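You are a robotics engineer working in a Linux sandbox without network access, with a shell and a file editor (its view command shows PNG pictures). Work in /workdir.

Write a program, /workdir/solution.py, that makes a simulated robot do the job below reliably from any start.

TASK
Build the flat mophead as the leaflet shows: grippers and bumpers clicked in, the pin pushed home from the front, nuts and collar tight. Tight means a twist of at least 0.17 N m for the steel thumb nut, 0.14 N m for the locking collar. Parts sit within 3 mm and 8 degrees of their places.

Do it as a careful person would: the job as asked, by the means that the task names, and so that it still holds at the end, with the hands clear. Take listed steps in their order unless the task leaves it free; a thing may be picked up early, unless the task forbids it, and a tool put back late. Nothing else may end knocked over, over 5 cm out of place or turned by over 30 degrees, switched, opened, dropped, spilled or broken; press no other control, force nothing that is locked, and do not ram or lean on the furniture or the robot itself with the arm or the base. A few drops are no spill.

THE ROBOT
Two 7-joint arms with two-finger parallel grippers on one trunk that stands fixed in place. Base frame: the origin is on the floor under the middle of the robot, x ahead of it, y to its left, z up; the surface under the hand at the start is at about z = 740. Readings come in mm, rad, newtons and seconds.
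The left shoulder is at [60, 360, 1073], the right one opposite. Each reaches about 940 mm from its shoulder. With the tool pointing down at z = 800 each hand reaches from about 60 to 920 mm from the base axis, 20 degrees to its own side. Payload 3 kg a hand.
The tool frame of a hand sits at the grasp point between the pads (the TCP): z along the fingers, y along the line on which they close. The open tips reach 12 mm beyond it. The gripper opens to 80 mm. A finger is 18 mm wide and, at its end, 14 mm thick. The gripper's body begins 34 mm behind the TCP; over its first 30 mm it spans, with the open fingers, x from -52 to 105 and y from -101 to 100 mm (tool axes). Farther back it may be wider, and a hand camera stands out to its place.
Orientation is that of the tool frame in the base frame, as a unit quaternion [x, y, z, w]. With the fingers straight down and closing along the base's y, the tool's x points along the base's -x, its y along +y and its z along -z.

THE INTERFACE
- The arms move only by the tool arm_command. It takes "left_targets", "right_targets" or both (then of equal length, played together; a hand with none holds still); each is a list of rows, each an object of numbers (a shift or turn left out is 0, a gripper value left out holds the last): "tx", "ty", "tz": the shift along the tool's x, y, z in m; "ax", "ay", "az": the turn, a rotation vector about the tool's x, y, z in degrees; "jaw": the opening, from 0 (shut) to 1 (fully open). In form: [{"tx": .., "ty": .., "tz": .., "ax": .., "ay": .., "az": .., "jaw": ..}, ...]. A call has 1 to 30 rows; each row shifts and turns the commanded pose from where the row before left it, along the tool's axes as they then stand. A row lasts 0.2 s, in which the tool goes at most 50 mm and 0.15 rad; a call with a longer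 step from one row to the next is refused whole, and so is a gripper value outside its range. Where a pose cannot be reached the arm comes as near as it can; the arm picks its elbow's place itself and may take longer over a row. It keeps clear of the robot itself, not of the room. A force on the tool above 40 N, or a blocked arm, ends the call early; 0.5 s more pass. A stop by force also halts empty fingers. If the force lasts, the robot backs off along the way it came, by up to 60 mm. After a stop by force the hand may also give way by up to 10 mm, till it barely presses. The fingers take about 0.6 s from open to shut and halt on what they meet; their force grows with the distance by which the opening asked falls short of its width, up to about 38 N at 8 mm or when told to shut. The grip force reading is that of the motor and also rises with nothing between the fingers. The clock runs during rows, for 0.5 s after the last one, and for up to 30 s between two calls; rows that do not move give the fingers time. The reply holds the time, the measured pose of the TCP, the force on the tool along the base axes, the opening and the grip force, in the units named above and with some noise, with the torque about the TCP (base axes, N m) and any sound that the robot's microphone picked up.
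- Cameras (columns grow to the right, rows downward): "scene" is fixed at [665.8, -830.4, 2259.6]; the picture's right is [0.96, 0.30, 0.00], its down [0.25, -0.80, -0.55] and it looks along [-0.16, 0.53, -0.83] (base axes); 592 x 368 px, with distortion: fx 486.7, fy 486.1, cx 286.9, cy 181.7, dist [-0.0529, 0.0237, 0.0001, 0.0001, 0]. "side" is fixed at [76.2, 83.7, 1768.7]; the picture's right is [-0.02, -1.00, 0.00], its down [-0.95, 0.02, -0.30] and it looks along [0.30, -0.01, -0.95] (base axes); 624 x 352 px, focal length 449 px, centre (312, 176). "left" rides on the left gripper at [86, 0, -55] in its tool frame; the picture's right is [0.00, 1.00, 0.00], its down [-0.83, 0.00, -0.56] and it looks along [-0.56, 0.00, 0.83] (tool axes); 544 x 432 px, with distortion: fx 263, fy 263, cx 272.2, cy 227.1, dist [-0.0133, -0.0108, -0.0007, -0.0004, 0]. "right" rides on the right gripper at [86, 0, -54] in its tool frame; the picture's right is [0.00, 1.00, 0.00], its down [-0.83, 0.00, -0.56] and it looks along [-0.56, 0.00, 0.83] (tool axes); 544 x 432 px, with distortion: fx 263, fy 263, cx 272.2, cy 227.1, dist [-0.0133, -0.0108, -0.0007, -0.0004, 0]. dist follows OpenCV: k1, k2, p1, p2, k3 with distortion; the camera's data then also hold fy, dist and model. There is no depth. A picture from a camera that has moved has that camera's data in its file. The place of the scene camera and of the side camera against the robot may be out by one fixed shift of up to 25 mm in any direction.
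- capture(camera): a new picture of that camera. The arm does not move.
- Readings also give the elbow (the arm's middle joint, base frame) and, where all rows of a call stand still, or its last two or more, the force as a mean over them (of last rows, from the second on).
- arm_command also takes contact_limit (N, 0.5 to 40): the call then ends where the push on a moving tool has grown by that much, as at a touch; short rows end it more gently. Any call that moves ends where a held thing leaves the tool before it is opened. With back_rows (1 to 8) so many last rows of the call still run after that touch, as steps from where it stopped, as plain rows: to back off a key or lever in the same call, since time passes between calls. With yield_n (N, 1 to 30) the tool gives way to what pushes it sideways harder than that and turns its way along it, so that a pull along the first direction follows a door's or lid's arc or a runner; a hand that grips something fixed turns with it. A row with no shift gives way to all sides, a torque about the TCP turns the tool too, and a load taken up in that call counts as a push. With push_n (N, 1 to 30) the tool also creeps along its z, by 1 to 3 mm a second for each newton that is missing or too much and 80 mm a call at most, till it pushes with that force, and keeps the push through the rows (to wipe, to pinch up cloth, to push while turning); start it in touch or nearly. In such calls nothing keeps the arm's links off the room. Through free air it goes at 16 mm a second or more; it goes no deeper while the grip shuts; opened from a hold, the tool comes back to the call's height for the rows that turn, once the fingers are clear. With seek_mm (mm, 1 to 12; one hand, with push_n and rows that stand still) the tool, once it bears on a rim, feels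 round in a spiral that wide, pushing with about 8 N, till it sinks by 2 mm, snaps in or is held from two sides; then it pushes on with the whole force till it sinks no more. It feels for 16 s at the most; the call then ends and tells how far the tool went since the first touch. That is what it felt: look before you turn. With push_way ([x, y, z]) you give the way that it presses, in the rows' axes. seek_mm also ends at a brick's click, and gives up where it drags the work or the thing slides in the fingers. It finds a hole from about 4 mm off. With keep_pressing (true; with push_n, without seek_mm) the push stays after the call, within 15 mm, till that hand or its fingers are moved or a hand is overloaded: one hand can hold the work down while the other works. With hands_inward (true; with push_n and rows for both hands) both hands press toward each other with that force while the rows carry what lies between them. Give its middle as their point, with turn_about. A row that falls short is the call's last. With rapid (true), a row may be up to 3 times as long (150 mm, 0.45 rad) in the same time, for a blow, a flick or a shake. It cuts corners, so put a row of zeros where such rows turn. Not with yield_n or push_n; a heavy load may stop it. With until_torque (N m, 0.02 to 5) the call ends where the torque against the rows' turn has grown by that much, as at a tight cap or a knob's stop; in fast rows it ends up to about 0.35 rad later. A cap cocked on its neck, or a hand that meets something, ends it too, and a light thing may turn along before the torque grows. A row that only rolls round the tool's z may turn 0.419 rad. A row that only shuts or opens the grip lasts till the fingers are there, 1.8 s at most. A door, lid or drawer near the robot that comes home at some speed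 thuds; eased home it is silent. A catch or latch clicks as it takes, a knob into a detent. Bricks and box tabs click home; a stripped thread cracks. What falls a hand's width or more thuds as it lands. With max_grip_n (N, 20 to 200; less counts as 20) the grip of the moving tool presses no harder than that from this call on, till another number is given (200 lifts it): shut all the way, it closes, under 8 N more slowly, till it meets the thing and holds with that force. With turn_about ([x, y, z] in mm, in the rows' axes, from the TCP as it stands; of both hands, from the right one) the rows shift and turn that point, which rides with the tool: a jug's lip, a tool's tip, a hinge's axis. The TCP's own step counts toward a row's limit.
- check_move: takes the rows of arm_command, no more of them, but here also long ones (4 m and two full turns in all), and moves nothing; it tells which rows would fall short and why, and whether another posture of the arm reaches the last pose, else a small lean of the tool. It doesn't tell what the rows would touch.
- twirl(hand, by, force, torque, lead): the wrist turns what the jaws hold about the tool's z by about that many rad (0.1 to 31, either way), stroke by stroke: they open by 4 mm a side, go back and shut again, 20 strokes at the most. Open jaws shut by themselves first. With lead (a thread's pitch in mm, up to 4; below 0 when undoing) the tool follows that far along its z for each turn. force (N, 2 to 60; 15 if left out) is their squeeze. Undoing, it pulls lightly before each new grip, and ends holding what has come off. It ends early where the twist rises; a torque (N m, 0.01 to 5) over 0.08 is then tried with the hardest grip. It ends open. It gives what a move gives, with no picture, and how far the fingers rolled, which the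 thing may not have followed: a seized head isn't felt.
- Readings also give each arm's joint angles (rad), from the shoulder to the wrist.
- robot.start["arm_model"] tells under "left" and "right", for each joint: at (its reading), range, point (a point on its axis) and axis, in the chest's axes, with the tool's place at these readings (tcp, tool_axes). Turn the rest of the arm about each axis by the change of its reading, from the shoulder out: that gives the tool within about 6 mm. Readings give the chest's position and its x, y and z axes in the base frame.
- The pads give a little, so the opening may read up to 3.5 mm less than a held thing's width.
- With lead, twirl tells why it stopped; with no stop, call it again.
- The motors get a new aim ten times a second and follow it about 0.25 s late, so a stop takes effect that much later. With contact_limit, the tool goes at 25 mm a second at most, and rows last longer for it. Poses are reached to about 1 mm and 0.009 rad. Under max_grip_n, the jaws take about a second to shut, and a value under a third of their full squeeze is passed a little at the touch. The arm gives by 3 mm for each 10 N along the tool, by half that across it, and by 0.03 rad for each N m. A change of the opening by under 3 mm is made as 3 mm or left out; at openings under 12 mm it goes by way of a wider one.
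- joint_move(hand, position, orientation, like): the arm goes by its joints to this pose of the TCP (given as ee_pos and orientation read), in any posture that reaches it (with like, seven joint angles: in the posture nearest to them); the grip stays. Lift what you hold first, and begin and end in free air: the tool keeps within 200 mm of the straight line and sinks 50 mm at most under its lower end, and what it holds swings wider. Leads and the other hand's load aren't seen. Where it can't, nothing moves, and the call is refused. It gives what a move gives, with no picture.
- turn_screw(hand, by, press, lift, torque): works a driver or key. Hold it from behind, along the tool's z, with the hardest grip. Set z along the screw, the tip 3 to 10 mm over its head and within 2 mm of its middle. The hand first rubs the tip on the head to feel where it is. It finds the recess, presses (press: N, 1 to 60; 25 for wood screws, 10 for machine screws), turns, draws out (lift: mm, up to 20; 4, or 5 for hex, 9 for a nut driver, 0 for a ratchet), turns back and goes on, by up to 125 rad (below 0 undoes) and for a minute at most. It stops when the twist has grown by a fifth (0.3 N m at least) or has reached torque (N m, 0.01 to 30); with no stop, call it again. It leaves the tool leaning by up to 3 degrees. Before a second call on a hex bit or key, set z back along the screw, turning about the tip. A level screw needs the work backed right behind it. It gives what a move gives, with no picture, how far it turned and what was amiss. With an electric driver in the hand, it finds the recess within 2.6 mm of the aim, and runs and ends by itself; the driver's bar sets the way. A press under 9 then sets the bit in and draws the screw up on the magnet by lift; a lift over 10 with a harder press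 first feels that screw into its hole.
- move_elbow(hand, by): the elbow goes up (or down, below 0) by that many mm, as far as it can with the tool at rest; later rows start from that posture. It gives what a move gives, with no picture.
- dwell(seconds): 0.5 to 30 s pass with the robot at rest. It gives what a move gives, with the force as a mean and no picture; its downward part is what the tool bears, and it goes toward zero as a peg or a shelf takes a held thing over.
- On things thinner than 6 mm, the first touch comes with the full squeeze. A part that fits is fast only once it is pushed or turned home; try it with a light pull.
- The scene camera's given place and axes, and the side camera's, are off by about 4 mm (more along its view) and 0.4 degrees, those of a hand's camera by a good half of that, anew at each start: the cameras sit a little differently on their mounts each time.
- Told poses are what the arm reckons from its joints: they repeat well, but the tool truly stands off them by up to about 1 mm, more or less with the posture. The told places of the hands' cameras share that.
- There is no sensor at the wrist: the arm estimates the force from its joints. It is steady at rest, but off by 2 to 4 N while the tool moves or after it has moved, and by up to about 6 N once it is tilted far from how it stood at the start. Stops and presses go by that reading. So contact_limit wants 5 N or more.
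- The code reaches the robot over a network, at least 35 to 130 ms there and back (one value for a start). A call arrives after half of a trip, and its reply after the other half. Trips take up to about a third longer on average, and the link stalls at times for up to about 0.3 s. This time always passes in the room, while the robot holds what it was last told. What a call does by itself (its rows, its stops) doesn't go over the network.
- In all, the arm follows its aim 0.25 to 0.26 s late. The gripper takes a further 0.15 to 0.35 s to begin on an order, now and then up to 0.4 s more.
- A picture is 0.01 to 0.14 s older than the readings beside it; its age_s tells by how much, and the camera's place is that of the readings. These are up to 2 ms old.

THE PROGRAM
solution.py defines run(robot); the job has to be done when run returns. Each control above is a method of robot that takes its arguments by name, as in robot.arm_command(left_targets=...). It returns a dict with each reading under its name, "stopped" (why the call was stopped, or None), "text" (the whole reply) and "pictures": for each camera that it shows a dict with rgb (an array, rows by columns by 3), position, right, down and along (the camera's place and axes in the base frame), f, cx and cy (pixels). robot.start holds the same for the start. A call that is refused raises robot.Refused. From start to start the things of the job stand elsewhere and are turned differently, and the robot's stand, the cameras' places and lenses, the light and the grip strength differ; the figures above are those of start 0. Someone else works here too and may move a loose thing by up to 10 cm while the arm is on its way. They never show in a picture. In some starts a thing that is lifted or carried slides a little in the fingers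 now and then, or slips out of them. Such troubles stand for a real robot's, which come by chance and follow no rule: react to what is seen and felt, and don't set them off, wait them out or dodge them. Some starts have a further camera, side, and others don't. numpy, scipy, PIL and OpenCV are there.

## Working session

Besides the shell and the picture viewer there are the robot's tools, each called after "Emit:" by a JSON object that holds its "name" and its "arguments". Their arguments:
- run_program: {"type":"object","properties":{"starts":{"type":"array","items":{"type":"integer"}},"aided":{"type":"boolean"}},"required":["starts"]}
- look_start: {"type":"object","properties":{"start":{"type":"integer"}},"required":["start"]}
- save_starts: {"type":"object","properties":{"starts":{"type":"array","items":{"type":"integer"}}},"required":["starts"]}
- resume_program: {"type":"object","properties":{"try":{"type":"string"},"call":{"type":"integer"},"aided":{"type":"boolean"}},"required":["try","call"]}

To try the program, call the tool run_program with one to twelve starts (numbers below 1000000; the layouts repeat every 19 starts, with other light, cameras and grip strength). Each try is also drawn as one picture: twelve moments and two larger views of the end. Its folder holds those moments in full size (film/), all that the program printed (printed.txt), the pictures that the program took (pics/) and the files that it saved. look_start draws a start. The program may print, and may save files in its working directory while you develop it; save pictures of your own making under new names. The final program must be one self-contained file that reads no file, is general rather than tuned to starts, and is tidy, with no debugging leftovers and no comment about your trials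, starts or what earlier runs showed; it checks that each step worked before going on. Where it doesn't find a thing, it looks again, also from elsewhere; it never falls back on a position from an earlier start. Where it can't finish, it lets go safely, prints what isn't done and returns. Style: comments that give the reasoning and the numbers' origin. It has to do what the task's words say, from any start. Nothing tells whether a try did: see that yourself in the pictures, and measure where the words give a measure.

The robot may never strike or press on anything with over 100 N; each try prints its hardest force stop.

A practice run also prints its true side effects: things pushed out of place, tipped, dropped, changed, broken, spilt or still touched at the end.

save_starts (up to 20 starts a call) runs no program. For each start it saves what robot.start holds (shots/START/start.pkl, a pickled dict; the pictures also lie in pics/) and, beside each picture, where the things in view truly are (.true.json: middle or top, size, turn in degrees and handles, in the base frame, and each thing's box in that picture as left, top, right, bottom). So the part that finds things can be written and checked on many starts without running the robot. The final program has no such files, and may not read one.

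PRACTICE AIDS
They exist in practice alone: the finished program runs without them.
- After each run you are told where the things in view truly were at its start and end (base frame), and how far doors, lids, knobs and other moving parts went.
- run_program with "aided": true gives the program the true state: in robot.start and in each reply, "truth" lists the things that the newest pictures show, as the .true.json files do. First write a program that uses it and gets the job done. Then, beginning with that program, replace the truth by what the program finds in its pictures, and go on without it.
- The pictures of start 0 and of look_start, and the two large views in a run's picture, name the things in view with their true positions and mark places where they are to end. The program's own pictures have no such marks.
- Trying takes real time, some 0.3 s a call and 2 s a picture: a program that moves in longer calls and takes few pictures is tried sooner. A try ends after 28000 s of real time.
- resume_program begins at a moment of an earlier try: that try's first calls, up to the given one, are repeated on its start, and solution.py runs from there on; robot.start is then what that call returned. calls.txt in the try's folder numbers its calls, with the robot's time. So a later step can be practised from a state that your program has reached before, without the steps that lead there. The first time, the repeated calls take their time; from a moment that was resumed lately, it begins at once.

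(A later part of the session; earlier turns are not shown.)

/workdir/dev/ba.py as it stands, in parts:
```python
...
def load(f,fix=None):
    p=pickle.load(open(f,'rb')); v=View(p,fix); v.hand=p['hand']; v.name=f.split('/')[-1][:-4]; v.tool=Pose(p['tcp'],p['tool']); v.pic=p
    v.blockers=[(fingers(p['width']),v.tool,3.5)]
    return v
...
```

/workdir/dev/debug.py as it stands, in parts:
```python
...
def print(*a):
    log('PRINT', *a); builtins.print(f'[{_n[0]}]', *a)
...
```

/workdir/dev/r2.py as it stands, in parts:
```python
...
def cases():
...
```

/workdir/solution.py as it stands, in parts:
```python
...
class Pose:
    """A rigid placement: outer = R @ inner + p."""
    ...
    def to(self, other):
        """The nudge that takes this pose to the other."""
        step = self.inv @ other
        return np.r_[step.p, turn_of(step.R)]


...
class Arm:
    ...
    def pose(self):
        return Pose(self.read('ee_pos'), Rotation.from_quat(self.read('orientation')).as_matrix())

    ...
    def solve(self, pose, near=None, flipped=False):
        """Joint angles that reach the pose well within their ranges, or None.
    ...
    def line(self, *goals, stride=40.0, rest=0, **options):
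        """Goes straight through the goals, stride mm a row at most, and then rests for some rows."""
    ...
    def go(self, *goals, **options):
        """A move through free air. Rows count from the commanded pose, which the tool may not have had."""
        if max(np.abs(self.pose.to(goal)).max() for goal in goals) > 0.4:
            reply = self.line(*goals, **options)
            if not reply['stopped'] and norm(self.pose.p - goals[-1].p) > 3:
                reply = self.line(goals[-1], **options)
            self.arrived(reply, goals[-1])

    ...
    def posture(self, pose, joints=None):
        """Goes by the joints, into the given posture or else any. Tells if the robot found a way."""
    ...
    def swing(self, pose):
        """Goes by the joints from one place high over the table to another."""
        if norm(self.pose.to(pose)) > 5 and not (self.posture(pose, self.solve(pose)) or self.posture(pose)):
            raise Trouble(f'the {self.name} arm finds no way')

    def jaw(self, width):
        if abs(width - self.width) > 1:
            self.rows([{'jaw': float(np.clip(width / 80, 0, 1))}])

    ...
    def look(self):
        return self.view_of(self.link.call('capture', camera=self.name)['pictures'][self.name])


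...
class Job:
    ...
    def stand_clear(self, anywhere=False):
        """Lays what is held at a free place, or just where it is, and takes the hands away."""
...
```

```bash
cd /workdir; cat dev/r4.py dev/r9.py dev/x_drop.py; cat dev/lib.py | head -120; cat dev/debug.py
```

```text
# the finder on the recorded cases: r4.py kinds [ids]
import sys,time
src=open('/workdir/dev/r2.py').read(); exec(src[:src.index("if __name__")])
from multiprocessing import Pool
C=pickle.load(open('dev/cases.pkl','rb'))
def lean(P): return float(np.degrees(np.arccos(np.clip(P.R[2,2],-1,1))))
MID={'gripper':7,'nut':7,'collar':11,'bumper':7.5,'clamp':8.4,'fork':22.4}
def middle(t): return t.pose((0,0,MID[t.kind]) if t.kind!='pin' else (7.5,0,0))
def one(i):
    cv2.setNumThreads(1)
    r,j,k,t,q=C[i]; ns=surveys_of(r)[j]; vs=survey_views(r,ns); T=truths(r,ns)
    B=Bench(); B.fallen={k}; t0=time.time()
    try: B.survey(vs)
    except Trouble as e: return f'{i} {k} TROUBLE {e}'
    out=f'{i} {k} t{t["tilt"]:.0f} z{q[2]:.0f} {time.time()-t0:.0f}s:'
    for u in T:
        if KIND.get(u['name'])!=k: continue
        me=norm(np.subtract(u['centre'],t['centre']))<5
        near=[th for th in B.loose if th.kind==k and norm(middle(th)-u['centre'])<20]
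        if not near: out+=f' {"MISS" if me else "miss"}(t{u["tilt"]:.0f})'; continue
        th=near[0]; d=middle(th)-u['centre']; l=lean(th.pose); tt=u['tilt']
        if k=='collar': l,tt=min(l,180-l),min(tt,180-tt)
        bad=norm(d)>4 or (abs(l-tt)>12 and k!='pin')
        if me: out+=f' {"BAD" if bad else "OK"}(t{l:.0f} d{d.round(1)})'
        elif bad: out+=f' bad(t{tt:.0f}->{l:.0f} d{norm(d):.0f})'
    pickle.dump(dict(top=B.top, walls=B.walls, frame=(B.frame.pose.p, B.frame.pose.R), loose=[(t.kind, t.pose.p, t.pose.R) for t in B.loose], leaf=(B.fixed[0].pose.p, B.fixed[0].pose.R),
                     clutter=[(t.pose.p, t.pose.R, t.shape[0].hi) for t in B.fixed[1:]]), open(f'/tmp/bench{1000+i}.pkl','wb'))
    return out
if __name__=='__main__':
    ids=[int(a) for a in sys.argv[1].split(',')] if sys.argv[1][0].isdigit() else [i for i,c in enumerate(C) if c[2] in sys.argv[1].split(',')]
    with Pool(2) as p:
        for o in p.imap(one,ids): print(o,flush=True)
# whole surveys of real runs, with suspects and with parts said to be missing: r9.py runs
import sys,time,re
src=open('/workdir/dev/r4.py').read(); exec(src[:src.index("def one")])
def one(r):
    cv2.setNumThreads(1)
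    S=surveys_of(r); B=Bench(); B.survey(survey_views(r,S[0])); ns=S[-1]
    n=min([int(f[-8:-4]) for f in glob.glob(rundir(r)+'/bench*.pkl') if int(f[-8:-4])>=ns[-1]],default=None)
    if n is None or n>ns[-1]+3: return None
    B0=bench_of(r,n); B.built=B0.built; vs=survey_views(r,ns); t0=time.time()
    kinds=[k for k in sys.argv[1].split(',') if B.open_seats(k)]
    B.handled=set(kinds); log=[]
    find=Hunt.find; missing=Bench.missing
    def spy(s,k,w):
        F=find(s,k,w); true=[t.pose for t in B0.loose if t.kind==k]; hold=B.holders*(k in('nut','clamp'))
        good=[max([m for m,c,P in F if norm((P.p-T.p)[:2])<8]+[0]) for T in true]
        false=[(m,c) for m,c,P in F if all(norm((c-T.p)[:2])>(22 if k!='socket' else 40) for T in true) and not any(t.shape[0].distance(t.pose.inv([(*c[:2],750)]))[0]<2 for t in hold)][:1]
        log.append(f'{k} {np.round(good,2)} false {[(round(m,2),B.frame.pose.inv(c).round().tolist()) for m,c in false]}'); return F
    Hunt.find=spy
    B.survey(vs); Hunt.find=find
    bad=[]
    for T in B0.loose:
        same=[t for t in B.loose if t.kind==T.kind and norm(t.pose.p-T.pose.p)<5 and not t.tipped and (t.kind in ROUND+('socket',) or abs(wrap(t.pose.yaw-T.pose.yaw,360 if t.kind in('clamp','pin') else 180))<10)]
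        if not same: bad.append((T.kind,T.pose,[t.pose for t in B.loose if t.kind==T.kind and norm(t.pose.p-T.pose.p)<50]))
    return f'{r} built {len(B.built)} {time.time()-t0:.0f}s '+'; '.join(log)+(f'\n     DIFF {bad}' if bad else '')
if __name__=='__main__':
    with Pool(2) as p:
        for o in p.imap(one,sys.argv[2].split(',')):
            if o: print(o,flush=True)

def _drop(job, thing, rng):
    P = job.planner
    plan = job.take(lambda: P.relay(thing) if thing.kind == 'pin' else P.mounting(thing))
    arm, kind = plan.arm, thing.kind
    seat = PARTS[kind].seats[rng.integers(len(PARTS[kind].seats))]
    goal = (job.bench.frame.pose @ seat).p + (0, 0, PARTS[kind].entry + 45 + PARTS[kind].height)
    if kind == 'collar': goal[2] -= 60
    if kind == 'pin': goal[2] = 830
    start = arm.pose.at_height(max(arm.pose.p[2], TABLE + 65))
    for extra in (0, 30, 60, 100):
        a, b = start.raised(extra), Pose(goal + (0, 0, extra * 0.5), start.R)
        if arm.side * b.p[1] < -100: b.p[1] = -100 * arm.side
        way = [Pose(a.p + (b.p - a.p) * s, a.R) for s in np.linspace(0, 1, 12)]
        boxes = hand(arm.width) + [Box((-45, 45), (-20, 20), (0, PARTS[kind].height + 3))]
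        if min(job.bench.rooms(w, boxes).min() for w in way) > 5: break
    arm.go(a)
    n = max(3, int(norm(b.p - a.p) / 32)); k = int(rng.uniform(0.3, 1.05) * n)
    rows = [as_row(a.to(Pose(a.p + (b.p - a.p) / n, a.R))) for _ in range(n)] + [dict(STILL) for _ in range(3)]
    rows[max(0, k - 2)]['jaw'] = (arm.width + 4) / 80
    arm.load = None
    arm.rows(rows)
    log('DROP', kind, 'row', k, 'of', n, 'from', a, 'to', b)
    arm.line(arm.pose.raised(60))

def run(robot):
    job = Job(robot); job.stand_clear()
    rng = np.random.default_rng(int(abs(robot.start['pictures']['left']['rgb'].astype(int).sum()) % 100000))
    for r in range(7):
        try:
            job.survey()
        except Trouble as t:
            print('survey', t); break
        if r == 6: break
        kinds = [k for k in rng.permutation(['gripper', 'bumper', 'fork', 'clamp', 'nut', 'pin', 'collar']) if any(t.kind == k for t in job.bench.loose)][:4]
        for kind in kinds:
            things = [t for t in job.bench.loose if t.kind == kind]
            try:
                _drop(job, things[rng.integers(len(things))], rng)
            except Trouble as t:
                log('T', kind, t)
                for arm in job.arms:
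                    arm.load = None; arm.jaw(arm.width + 8); arm.line(arm.pose.raised(60))
import sys,glob,pickle,os,json
for _f in sorted(glob.glob('/workdir/src/[a-w]_*.py')): exec(compile(open(_f).read(),_f,'exec'))
Pose.lean = property(lambda self: float(np.degrees(np.arccos(min(1.0, abs(self.R[2, 2]))))))
Pose.__repr__ = lambda self: f'({self.p[0]:.1f}, {self.p[1]:.1f}, {self.p[2]:.1f}; yaw {self.yaw:.1f}, lean {self.lean:.1f})'
def overlay(v,fits,size=330,pad=12,name='',box=None):
    items=[(e,f.pose) for f in fits for e in f.edges if e.view is v]
    if box is None:
        px=np.vstack([v.project(P(e.points)) for e,P in items]) if items else np.array([[0,0],v.size])
        lo=np.maximum(px.min(0)-pad,0).astype(int); hi=np.minimum(px.max(0)+pad,v.size).astype(int)
    else: lo,hi=np.array(box[:2]),np.array(box[2:])
    scale=size/max(hi-lo)
    im=(255*(v.rgb[lo[1]:hi[1],lo[0]:hi[0],::-1]/255.)**0.7).astype(np.uint8)
    im=cv2.resize(im,None,fx=scale,fy=scale,interpolation=cv2.INTER_CUBIC)
    for e,P in items:
        for p,w in zip(v.project(P(e.points)),e.weight*(np.abs(e.misses(P))<1)):
            q=(p-lo+0.5)*scale-0.5; cv2.circle(im,tuple((q*4).round().astype(int)),4,(0,255,0) if w>0.3 else (0,0,255),-1,cv2.LINE_AA,2)
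    im=cv2.rotate(im,cv2.ROTATE_180); o=np.zeros((size+2,size+2,3),np.uint8); o[:im.shape[0],:im.shape[1]]=im
    cv2.putText(o,name,(3,12),0,0.45,(255,255,255),1)
    return o
def tile(ims,cols,out='/workdir/pics/m1.png'):
    ims=list(ims)
    while len(ims)%cols: ims.append(ims[0]*0)
    cv2.imwrite(out,np.vstack([np.hstack(ims[i:i+cols]) for i in range(0,len(ims),cols)]))
class FakeRobot:
    def __init__(s,i): s.start=pickle.load(open(f'/workdir/shots/{i}/start.pkl','rb'))
np.set_printoptions(precision=2, suppress=True, linewidth=200)
def loadv(f):
    rgb,p,R,focal,centre,dist,tp,tR=pickle.load(open(f,'rb'))
    v=View(dict(rgb=rgb,position=p,right=R[:,0],down=R[:,1],along=R[:,2],f=focal[0],fy=focal[1],cx=centre[0],cy=centre[1],dist=dist))
    v.tool=Pose(tp,tR); return v
def crops(files,box=(172,230,372,400),size=420,cols=3,gamma=0.7):
    ims=[]
    for f in files:
        v=loadv(f); im=(255*(v.rgb[box[1]:box[3],box[0]:box[2],::-1]/255.)**gamma).astype(np.uint8)
        s=size/im.shape[1]; im=cv2.rotate(cv2.resize(im,None,fx=s,fy=s,interpolation=cv2.INTER_CUBIC),cv2.ROTATE_180)
        cv2.putText(im,os.path.basename(f)[:-4],(3,12),0,0.45,(255,255,255),1); ims.append(im)
    tile(ims,cols)
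KIND = {'bare mop frame': 'frame', 'cloth gripper': 'gripper', 'end bumper': 'bumper', 'swivel fork': 'fork', 'saddle clamp': 'clamp',
        'steel thumb nut': 'nut', 'pole socket': 'socket', 'pivot pin': 'pin', 'locking collar': 'collar'}
def survey_of(i):
    d=glob.glob(f'/workdir/runs/02[678]_start{i+19}')[0]
    vs=[loadv(f) for f in sorted(glob.glob(d+'/v*.pkl'))]
    for v in vs: v.hand=[(fingers(80),v.tool,1.5)]
    return vs,pickle.load(open(d+'/truth.pkl','rb'))
def tint_of(vs):
    Q=mesh(np.arange(330,700,8),np.arange(-400,400,8),[740])
    return np.median(np.vstack([v.sample('log',v.project(Q[v.shows(Q)])[None])[0] for v in vs]),0)
def tinted(i):
    vs,T=survey_of(i)
    for grp in (vs[:4],vs[4:]):
        t=tint_of(grp)
        for v in grp: v.tint=t
    return vs,T
def bench_of(i,n=None):
    d=pickle.load(open(f'/tmp/bench{i}.pkl' if n is None else f'{rundir(i)}/bench{n:04d}.pkl','rb')); B=Bench(); B.built=[(k,PARTS[k].seats[j]) for k,j in d.get('built',[])]; B.top,B.walls=d['top'],d['walls']
    B.frame=Thing('frame',Pose(*d['frame']),B.assembly(),0); B.loose=[Thing(k,Pose(p,R)) for k,p,R in d['loose']]
    B.fixed=[Thing('leaflet',Pose(*d['leaf']),pad=8)]+[Thing('clutter',Pose(p,R),[Box((-h[0],h[0]),(-h[1],h[1]),(0,22))]) for p,R,h in d['clutter'] if all(norm((p-t.pose.p)[:2])>15 for t in B.loose if t.kind=='collar')]
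    return B
def rundir(r):
    a,_,b=str(r).partition('/'); return glob.glob(f'/workdir/runs/{int(a):03d}_start{b or "*"}')[0]
def runview(r,n):
    rgb,p,R,focal,centre,dist,tp,tR,w,tint,name,k,who=pickle.load(open(f'{rundir(r)}/v{n:04d}.pkl','rb'))
    v=View(dict(rgb=cv2.imdecode(rgb,1),position=p,right=R[:,0],down=R[:,1],along=R[:,2],f=focal[0],fy=focal[1],cx=centre[0],cy=centre[1],dist=dist),tint=tint)
    v.tool=Pose(tp,tR); v.hand=[(fingers(w),v.tool,1.5)]; v.who=who; v.name=name; v.w=w; return v
def runtruth(r,n,kind=None):
    T=pickle.load(open(f'{rundir(r)}/truth{n:04d}.pkl','rb')); return [t for t in T if kind is None or KIND.get(t['name'],t['name'])==kind]
def zoom(v,box,size=420,marks=(),name='',gamma=0.7):
    lo,hi=np.array(box[:2]),np.array(box[2:]); scale=size/max(hi-lo)
    im=(255*(v.rgb[lo[1]:hi[1],lo[0]:hi[0],::-1]/255.)**gamma).astype(np.uint8)
    im=cv2.resize(im,None,fx=scale,fy=scale,interpolation=cv2.INTER_CUBIC)
    for px,ws in marks:
        for p,w in zip(px,ws):
            q=(p-lo+0.5)*scale-0.5; cv2.circle(im,tuple((q*4).round().astype(int)),4,(0,255,0) if w>0.3 else (0,0,255),-1,cv2.LINE_AA,2)
    im=cv2.rotate(im,cv2.ROTATE_180); o=np.zeros((size+2,size+2,3),np.uint8); o[:im.shape[0],:im.shape[1]]=im
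    cv2.putText(o,name,(3,12),0,0.45,(255,255,255),1); return o
def surveys_of(r):
    out=[]; cur=[]
    for f in sorted(glob.glob(rundir(r)+'/v0*.pkl')):
        n=int(f[-8:-4]); who=pickle.load(open(f,'rb'))[-1]
        if who.startswith('survey'):
            cur.append(n)
            if len(cur)==8: out.append(cur); cur=[]
    return out
def survey_views(r,ns):
    """The first survey's pictures were saved before the calibration."""
    vs=[runview(r,n) for n in ns]
    if vs[0].tint is None:
        for grp in (vs[:4],vs[4:]):
            a=Arm.__new__(Arm); a.link=None; a.name=grp[0].name
            class L: readings={a.name+'_grip_width':grp[0].w}
            a.link=L; a.calibrate(grp)
    return vs


# ======================= development hooks =======================
import pickle, sys, time, traceback, builtins
np.set_printoptions(precision=2, suppress=True, linewidth=200)
Pose.lean = property(lambda self: float(np.degrees(np.arccos(min(1.0, abs(self.R[2, 2]))))))
Pose.__repr__ = lambda self: f'({self.p[0]:.1f}, {self.p[1]:.1f}, {self.p[2]:.1f}; yaw {self.yaw:.1f}, lean {self.lean:.1f})'
_log = open('log.txt', 'w'); _n = [0, 0]; _job = [None]; _pics = [0]
def log(*a):
    t = _job[0].link.readings.get('time_s', 0) if _job[0] else 0
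    _log.write(f'[{_n[0]} t{t:.0f}] ' + ' '.join(map(str, a)) + '\n'); _log.flush()
def print(*a):
    log('PRINT', *a); builtins.print(f'[{_n[0]}]', *a)
def _extra(rep):
    skip = ('left_', 'right_', 'chest', 'time_s', 'left joints', 'right joints', 'stops so far')
    return ' | '.join(l for l in rep['text'].split('\n') if not l.startswith(skip))
def _callers():
    return '<'.join(f.name for f in traceback.extract_stack()[::-1] if f.name in dir(Job) and not f.name.startswith('_') and f.name not in ('work', 'fit_part'))
_call = Link.call
def _logged(self, control, **kw):
    _n[0] += 1
    rep = _call(self, control, **kw)
    if control != 'capture':
        name = kw.get('hand') or ('left' if 'left_targets' in kw else 'right')
        arm = _job[0].arms[name == 'right']
        opts = {k: v for k, v in kw.items() if k in ('contact_limit', 'push_n', 'seek_mm', 'by', 'torque')}
        ex = _extra(rep)
        log(' ', _callers(), name[0].upper(), 'J' if control == 'joint_move' else len(kw.get(name + '_targets', [])), opts or '', arm.pose, f"F{arm.force} Mz{arm.read('moment')[2]} w{arm.width} g{arm.read('gripper_force')}", ex[:330])
    elif rep.get('truth'):
        t = rep['truth']; t = t.get('things', []) if isinstance(t, dict) else t
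        pickle.dump(t, open(f'truth{_n[0]:04d}.pkl', 'wb'))
    return rep
Link.call = _logged
_look = Arm.look
def _kept(self):
    view = _look(self); view.n = _n[0]
    rgb = cv2.imencode('.png', view.rgb)[1] if KEEP_RGB else None
    _pics[0] += 1
    pickle.dump((rgb, view.camera.p, view.camera.R, view.focal, view.centre, view.dist, view.tool.p, view.tool.R, self.width, self.tint, self.name, _pics[0], _callers()), open(f'v{_n[0]:04d}.pkl', 'wb'))
    return view
Arm.look = _kept
_fit_shape = fit_shape
_fits = []
def fit_shape(views, shape, pose, slack, others=(), reaches=(6, 4, 2.5, 2)):
    fit = _fit_shape(views, shape, pose, slack, others, reaches)
    who = _callers()
    if not who.startswith('survey'):
        kind = next((k for k, s in SHAPES.items() if s is shape), 'frame' if len(shape) > 15 else 'held')
        log('    FIT', who, kind, fit.pose, f'share {fit.share:.2f} n {fit.count} d', pose.to(fit.pose))
        _fits.append((views[0].n, kind, who, fit.pose.p, fit.pose.R, fit.share, [(e.view.project(fit.pose(e.points)), e.weight * (np.abs(e.misses(fit.pose)) < 1)) for e in fit.edges if e.view is views[0]]))
    return fit
_survey = Bench.survey
def _surveyed(self, views, leniency=0.0):
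    _survey(self, views, leniency)
    log('SURVEY frame', self.frame.pose, 'leaf', self.fixed[0].pose, self.top, self.walls, [(t.kind, t.pose) for t in self.loose], 'clutter', [t.pose.p[:2].round() for t in self.fixed[1:]])
    log('  fix', [(a.fix.p, a.tint) for a in _job[0].arms])
Bench.survey = _surveyed
_next = Planner.next_move
def _planned(self, kind, moved):
    B = self.bench
    pickle.dump(dict(top=B.top, walls=B.walls, frame=(B.frame.pose.p, B.frame.pose.R), built=[(k, PARTS[k].seats.index(s)) for k, s in B.built],
                     loose=[(t.kind, t.pose.p, t.pose.R) for t in B.loose], leaf=(B.fixed[0].pose.p, B.fixed[0].pose.R),
                     clutter=[(t.pose.p, t.pose.R, t.shape[0].hi) for t in B.fixed[1:]]), open(f'bench{_n[0]:04d}.pkl', 'wb'))
    p = _next(self, kind, moved)
    log('PLAN', kind, p and (p.thing.kind, round(p.cost, 1), p.arm.name, 'grasp', p.start @ p.grip, 'w', p.width, 'seat', p.seat, 'tool', p.place @ p.grip))
    return p
Planner.next_move = _planned
_follow = Job.follow_load
def _followed(self, arm, view):
    before = arm.inhand
    out = _follow(self, arm, view)
    if arm.inhand is not before: print('slide', arm.load.kind, (arm.inhand @ before.inv).p, turn_of((arm.inhand @ before.inv).R))
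    return out
Job.follow_load = _followed
_to_do = Job.to_do
def _listed(self):
    for k, item in enumerate(_to_do(self)):
        if k == 0: log('STEP', item[0])
        yield item
Job.to_do = _listed
_init = Job.__init__
def _inited(self, robot):
    _job[0] = self; _init(self, robot)
    self.bench.built = [(k, PARTS[k].seats[i]) for k, i in BUILT]
    self.bench.fast = [s for k, s in self.bench.built if k in TIGHT]
    self.pin_is_free = bool(BUILT)
    if robot.start['time_s'] > 1 and RESUME_LIFT:
        for arm in self.arms:
            if arm.pose.p[2] < 900: arm.line(arm.pose.at_height(940))
Job.__init__ = _inited
_run = run
def run(robot):
    t0 = time.process_time()
    try:
        _run(robot)
    except Exception:
        print(traceback.format_exc()[-900:])
    pickle.dump(_fits, open('fits.pkl', 'wb'))
    print('cpu', round(time.process_time() - t0), 'pics', _pics[0])
KEEP_RGB, BUILT, TIGHT, RESUME_LIFT = True, [], ['gripper', 'bumper', 'nut'], True
```

```bash
cd /workdir; export OMP_NUM_THREADS=1; python3 - <<'E'
import pickle,collections
C=pickle.load(open('dev/cases.pkl','rb'))
d=collections.defaultdict(list)
for i,(r,j,k,t,q) in enumerate(C):
    d[k].append(f"{i}:t{t['tilt']:.0f}z{q[2]:.0f}")
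for k in d: print(k,len(d[k]),' '.join(d[k]))
print(C[0])
E
cat dev/r2.py | head -40; grep -h -o "Trouble in [a-z ]*[0-9]*: the [a-z ]* has \(slipped\|shifted\)[a-z ]*" runs/03[3-9]*/printed.txt runs/04*/printed.txt | sed 's/.*: //' | sort | uniq -c; ls -d runs/03[3-9]* runs/04* | wc -l
```

```text
nut 17 0:t90z23 9:t167z10 13:t0z17 17:t0z17 22:t90z13 26:t0z17 31:t90z13 38:t90z23 40:t0z17 52:t3z17 55:t0z17 59:t180z7 69:t0z17 74:t167z10 75:t180z17 80:t180z7 87:t180z17
collar 7 1:t25z18 4:t21z17 32:t0z21 46:t90z20 64:t24z18 86:t180z11 88:t180z11
fork 10 2:t20z26 11:t81z25 16:t14z27 21:t90z14 29:t26z27 41:t0z32 54:t20z27 58:t13z27 63:t68z22 71:t74z20
bumper 17 3:t90z24 8:t82z20 15:t9z15 19:t6z33 24:t90z14 28:t0z23 34:t0z40 39:t6z22 42:t180z8 45:t166z19 49:t170z16 51:t180z8 60:t90z14 62:t180z8 68:t159z23 79:t18z23 83:t15z19
clamp 15 5:t90z14 10:t13z15 14:t15z15 18:t180z8 20:t90z20 25:t180z18 36:t149z21 43:t171z11 47:t180z8 53:t180z8 56:t0z18 57:t90z26 70:t180z8 76:t90z14 84:t11z21
gripper 20 6:t180z22 7:t38z21 12:t43z12 23:t0z17 27:t90z25 30:t180z7 33:t180z7 35:t180z7 37:t180z7 44:t180z7 48:t0z17 50:t180z7 61:t180z7 65:t180z7 67:t0z17 73:t90z25 77:t90z15 78:t180z7 82:t180z7 85:t0z17
pin 3 66:t27z17 72:t56z17 81:t100z13
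('44/19', 1, 'nut', {'name': 'steel thumb nut', 'centre': [454.0, -35.0, 763.0], 'size': [25.0, 25.0, 14.0], 'yaw': 133.0, 'tilt': 90, 'foot_top_z': [746.0, 779.0]}, array([95.95047392,  3.67512641, 23.        ]))
exec(open('dev/lib.py').read())
def truths(r,ns):
    T={}
    for n in ns:
        try:
            for t in runtruth(r,n): T[(t['name'],tuple(np.round(np.array(t['centre'])/3)))]=t
        except FileNotFoundError: pass
    out=[]
    for t in T.values():
        if all(u['name']!=t['name'] or norm(np.subtract(u['centre'],t['centre']))>6 for u in out): out.append(t)
    return out
def cases():
    C=[]
    for K in (19,21,23,25,27,29,31,33):
        r=f'44/{K}'; seen=[]
        for j,ns in enumerate(surveys_of(r)):
            T=truths(r,ns)
            fr=([t for t in T if t['name']=='bare mop frame'] or [fr])[0]
            F=level(*fr['centre'][:2],740,fr['yaw'])
            for t in T:
                k=KIND.get(t['name'])
                if k in (None,'frame','socket'): continue
                q=F.inv(t['centre']); tilt=t.get('tilt',0) or 0
                if any(k==a and norm(np.subtract(t['centre'],b))<8 and abs(tilt-c)<12 for a,b,c in seen): continue
                seen.append((k,t['centre'],tilt))
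                if j>0 and ((tilt>8 and k!='pin') or (abs(q[0])<205 and abs(q[1])<60)): C.append((r,j,k,t,q))
    return C
if __name__=='__main__':
    C=cases(); pickle.dump(C,open('dev/cases.pkl','wb'))
    from collections import Counter
    print(len(C),Counter(c[2] for c in C))
    kinds=sys.argv[1].split(',')
    ims=[]
    for i,(r,j,k,t,q) in enumerate(C):
        if k not in kinds: continue
        vs=survey_views(r,surveys_of(r)[j]); c=np.array(t['centre'])
        vs=sorted([v for v in vs if v.shows(c[None])[0]],key=lambda v:norm(v.camera.p-c))
        if not vs: continue
        v=vs[0]; px=v.project(c).astype(int); h=36 if k not in('bumper','fork') else 50
        px=np.clip(px,h,v.size-h)
      1 the bumper has shifted far in the fingers
      1 the bumper has slipped from the fingers
      2 the clamp has shifted far in the fingers
      2 the fork has slipped from the fingers
      1 the pin has shifted far in the fingers
      1 the pin has slipped from the fingers
      2 the socket has slipped from the fingers
      1 the thumb nut has slipped from the fingers
96
```

```bash
cd /workdir; export OMP_NUM_THREADS=1; cat > /tmp/x_meet.py <<'E'

def run(robot):
    job = Job(robot); job.stand_clear()
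    L, R = job.arms
    def tool(z, x, p): 
        z, x = np.array(z, float), np.array(x, float); return Pose(p, np.c_[x, np.cross(z, x), z])
    M = np.array((530, 0, 990.))
    for xl, xr in (((0, 0, 1), (1, 0, 0)), ((1, 0, 0), (0, 0, 1))):
        a, b = tool((0, -1, 0), xl, M + (0, 6, 0)), tool((0, 1, 0), xr, M - (0, 6, 0))
        for arm, t in ((L, a), (R, b)):
            s = t @ Pose((0, 0, -100)); j = arm.solve(s)
            print(arm.name, j, arm.solve(t, j) if j is not None else None)
            print(arm.posture(s, j)); arm.jaw(28 if arm is L else 40)
        L.go(a, stride=15)
        r = R.line(b @ Pose((0, 0, -30)), stride=15); print(r['stopped'], R.pose.to(b), r['text'][-300:])
        r = R.line(b, stride=4, contact_limit=8); print(r['stopped'], R.pose.to(b), L.pose.to(a), R.force, L.force, r['text'][-300:])
        R.jaw(28); print(R.width, R.force, L.force)
        v = R.look(); v = L.look()
        L.jaw(40); r = L.line(a @ Pose((0, 0, -100)), stride=8); print(r['stopped'], L.pose.to(a))
        R.line(b @ Pose((0, 0, -100)))
        for arm in job.arms: arm.swing(arm.parked)
E
cat keep/src_044/[a-g]_*.py dev/debug.py /tmp/x_meet.py > solution.py; python3 -m py_compile solution.py; cat dev/ed.py
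```

```text
def sub(path, old, new):
    s=open(path).read()
    assert s.count(old)==1, (s.count(old), path, old)
    open(path,'w').write(s.replace(old,new))
def between(path, first, last, new):
    s=open(path).read()
    assert s.count(first)==1, (s.count(first), first)
    a=s.index(first); b=s.index(last,a)
    open(path,'w').write(s[:a]+new+s[b:])
A,B,C,D,E,F,G=[f'/workdir/src/{n}.py' for n in ('a_geo','b_vis','c_find','d_arm','e_bench','f_plan','g_job')]
```

Emit:
{"name": "run_program", "arguments": {"starts": [0], "aided": true}}

```text
start 0: the program ran to its end; ended at 68 s after 34 calls; force stops 0; side effects: none; picture: runs/045_start0/film.png
truly, at the start (base frame, mm): bare mop frame middle [452.0, 61.0, 766.0], turned -91.0 degrees; saddle clamp middle [314.0, 389.0, 748.0], turned 39.0 degrees; saddle clamp middle [305.0, 249.0, 748.0], turned 17.0 degrees; swivel fork middle [318.0, 138.0, 762.0], turned -41.0 degrees; pole socket middle [361.0, -133.0, 788.0], turned 131.0 degrees; pivot pin middle [331.0, -73.0, 747.0], turned 109.0 degrees; cloth gripper middle [394.0, 444.0, 747.0], turned 74.0 degrees; cloth gripper middle [376.0, 315.0, 747.0], turned 101.0 degrees; cloth gripper middle [312.0, 329.0, 747.0], turned -178.0 degrees; cloth gripper middle [458.0, 347.0, 747.0], turned 117.0 degrees; end bumper middle [553.0, 333.0, 748.0], turned 123.0 degrees; steel thumb nut middle [402.0, -190.0, 747.0], turned 62.0 degrees; end bumper middle [586.0, -251.0, 748.0], turned -95.0 degrees; steel thumb nut middle [468.0, -308.0, 747.0], turned -82.0 degrees; locking collar middle [545.0, -37.0, 751.0], turned 72.0 degrees; leaflet middle [743.0, 25.0, 873.0], turned -90.0 degrees
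truly, at the end (base frame, mm): bare mop frame middle [452.0, 61.0, 766.0], turned -91.0 degrees; saddle clamp middle [314.0, 389.0, 748.0], turned 39.0 degrees; saddle clamp middle [305.0, 249.0, 748.0], turned 17.0 degrees; swivel fork middle [318.0, 138.0, 762.0], turned -41.0 degrees; pole socket middle [361.0, -133.0, 788.0], turned 131.0 degrees; pivot pin middle [331.0, -73.0, 747.0], turned 109.0 degrees; cloth gripper middle [394.0, 444.0, 747.0], turned 74.0 degrees; cloth gripper middle [376.0, 315.0, 747.0], turned 101.0 degrees; cloth gripper middle [312.0, 329.0, 747.0], turned -178.0 degrees; cloth gripper middle [458.0, 347.0, 747.0], turned 117.0 degrees; end bumper middle [553.0, 333.0, 748.0], turned 123.0 degrees; steel thumb nut middle [402.0, -190.0, 747.0], turned 62.0 degrees; end bumper middle [586.0, -251.0, 748.0], turned -95.0 degrees; steel thumb nut middle [468.0, -308.0, 747.0], turned -82.0 degrees; locking collar middle [545.0, -37.0, 751.0], turned 72.0 degrees; socket stand middle [470.0, -230.0, 751.0], turned -90.0 degrees
[4] left [0.11 0.27 0.   2.34 1.67 1.52 0.53] [0.23 0.32 0.11 2.27 1.84 1.37 0.53]
[5] True
[6] right None None
[7] True
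[10] None [ 0.24 -0.34 30.2   0.08  0.08 -0.08] ht_gripper_force: 0.0
right_joint angles: [-1.543, -1.255, 1.754, 2.403, 2.733, 2.274, -3.616]
right_elbow: [133.1, -53.1, 1156.9]
right joints allow a turn about the tool's z of: [6.109, 0.0]
chest position: [-0.0, -0.1, 1073.1]
chest axes: [[1.0, 0.0, 0.0], [0.0, 1.0, 0.0001], [0.0, -0.0001, 1.0]]
[11] None [-0.1   0.   -0.3   0.08  0.08 -0.08] [0.3 0.4 0.  0.  0.  0. ] [0.7 0.6 1.8] [ 2.7  0.  -0.1] 40.0
right_gripper_force: 0.1
right_joint angles: [-1.499, -1.236, 1.768, 2.37, 2.751, 2.192, -3.608]
right_elbow: [118.9, -51.0, 1162.2]
right joints allow a turn about the tool's z of: [6.109, 0.0]
chest position: [-0.0, -0.0, 1073.1]
chest axes: [[1.0, 0.0, 0.0], [0.0, 1.0, 0.0], [0.0, 0.0, 1.0]]
[12] 28.1 [0.7 0.8 1.8] [ 2.7  0.1 -0.2]
[16] None [-0.3  -0.5  99.5   0.06 -0.06  0.06]
[19] left None None
[20] True
[21] right [0.11 0.27 0.   2.34 1.67 1.52 0.53] [0.23 0.32 0.11 2.27 1.84 1.37 0.53]
[22] True
[25] None [-0.63  0.37 30.2   0.06 -0.06 -0.06] right_gripper_force: 0.1
right_joint angles: [0.192, 0.295, 0.08, 2.3, 1.791, 1.41, 0.525]
right_elbow: [226.0, -321.0, 1352.0]
right joints allow a turn about the tool's z of: [1.396, -4.189]
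chest position: [-0.1, -0.0, 1073.1]
chest axes: [[1.0, 0.0, 0.0001], [0.0, 1.0, 0.0], [-0.0001, 0.0, 1.0]]
[26] None [ 0.7 -0.4 -0.3  0.   0.   0. ] [-0.4   0.3   0.2  -0.   -0.08  0.08] [1.  2.  3.1] [ 1.6  0.4 -1.1] 0.0
right_gripper_force: 0.2
right_joint angles: [0.225, 0.319, 0.113, 2.265, 1.84, 1.367, 0.524]
right_elbow: [230.1, -310.9, 1346.9]
right joints allow a turn about the tool's z of: [1.571, -4.189]
chest position: [-0.0, -0.0, 1073.1]
chest axes: [[1.0, 0.0, 0.0], [0.0, 1.0, 0.0], [0.0, 0.0, 1.0]]
[27] 28.1 [1.  2.3 2.9] [ 1.7  0.6 -1.1]
[31] None [ -0.34  -0.   101.    -0.    -0.08   0.08]
```

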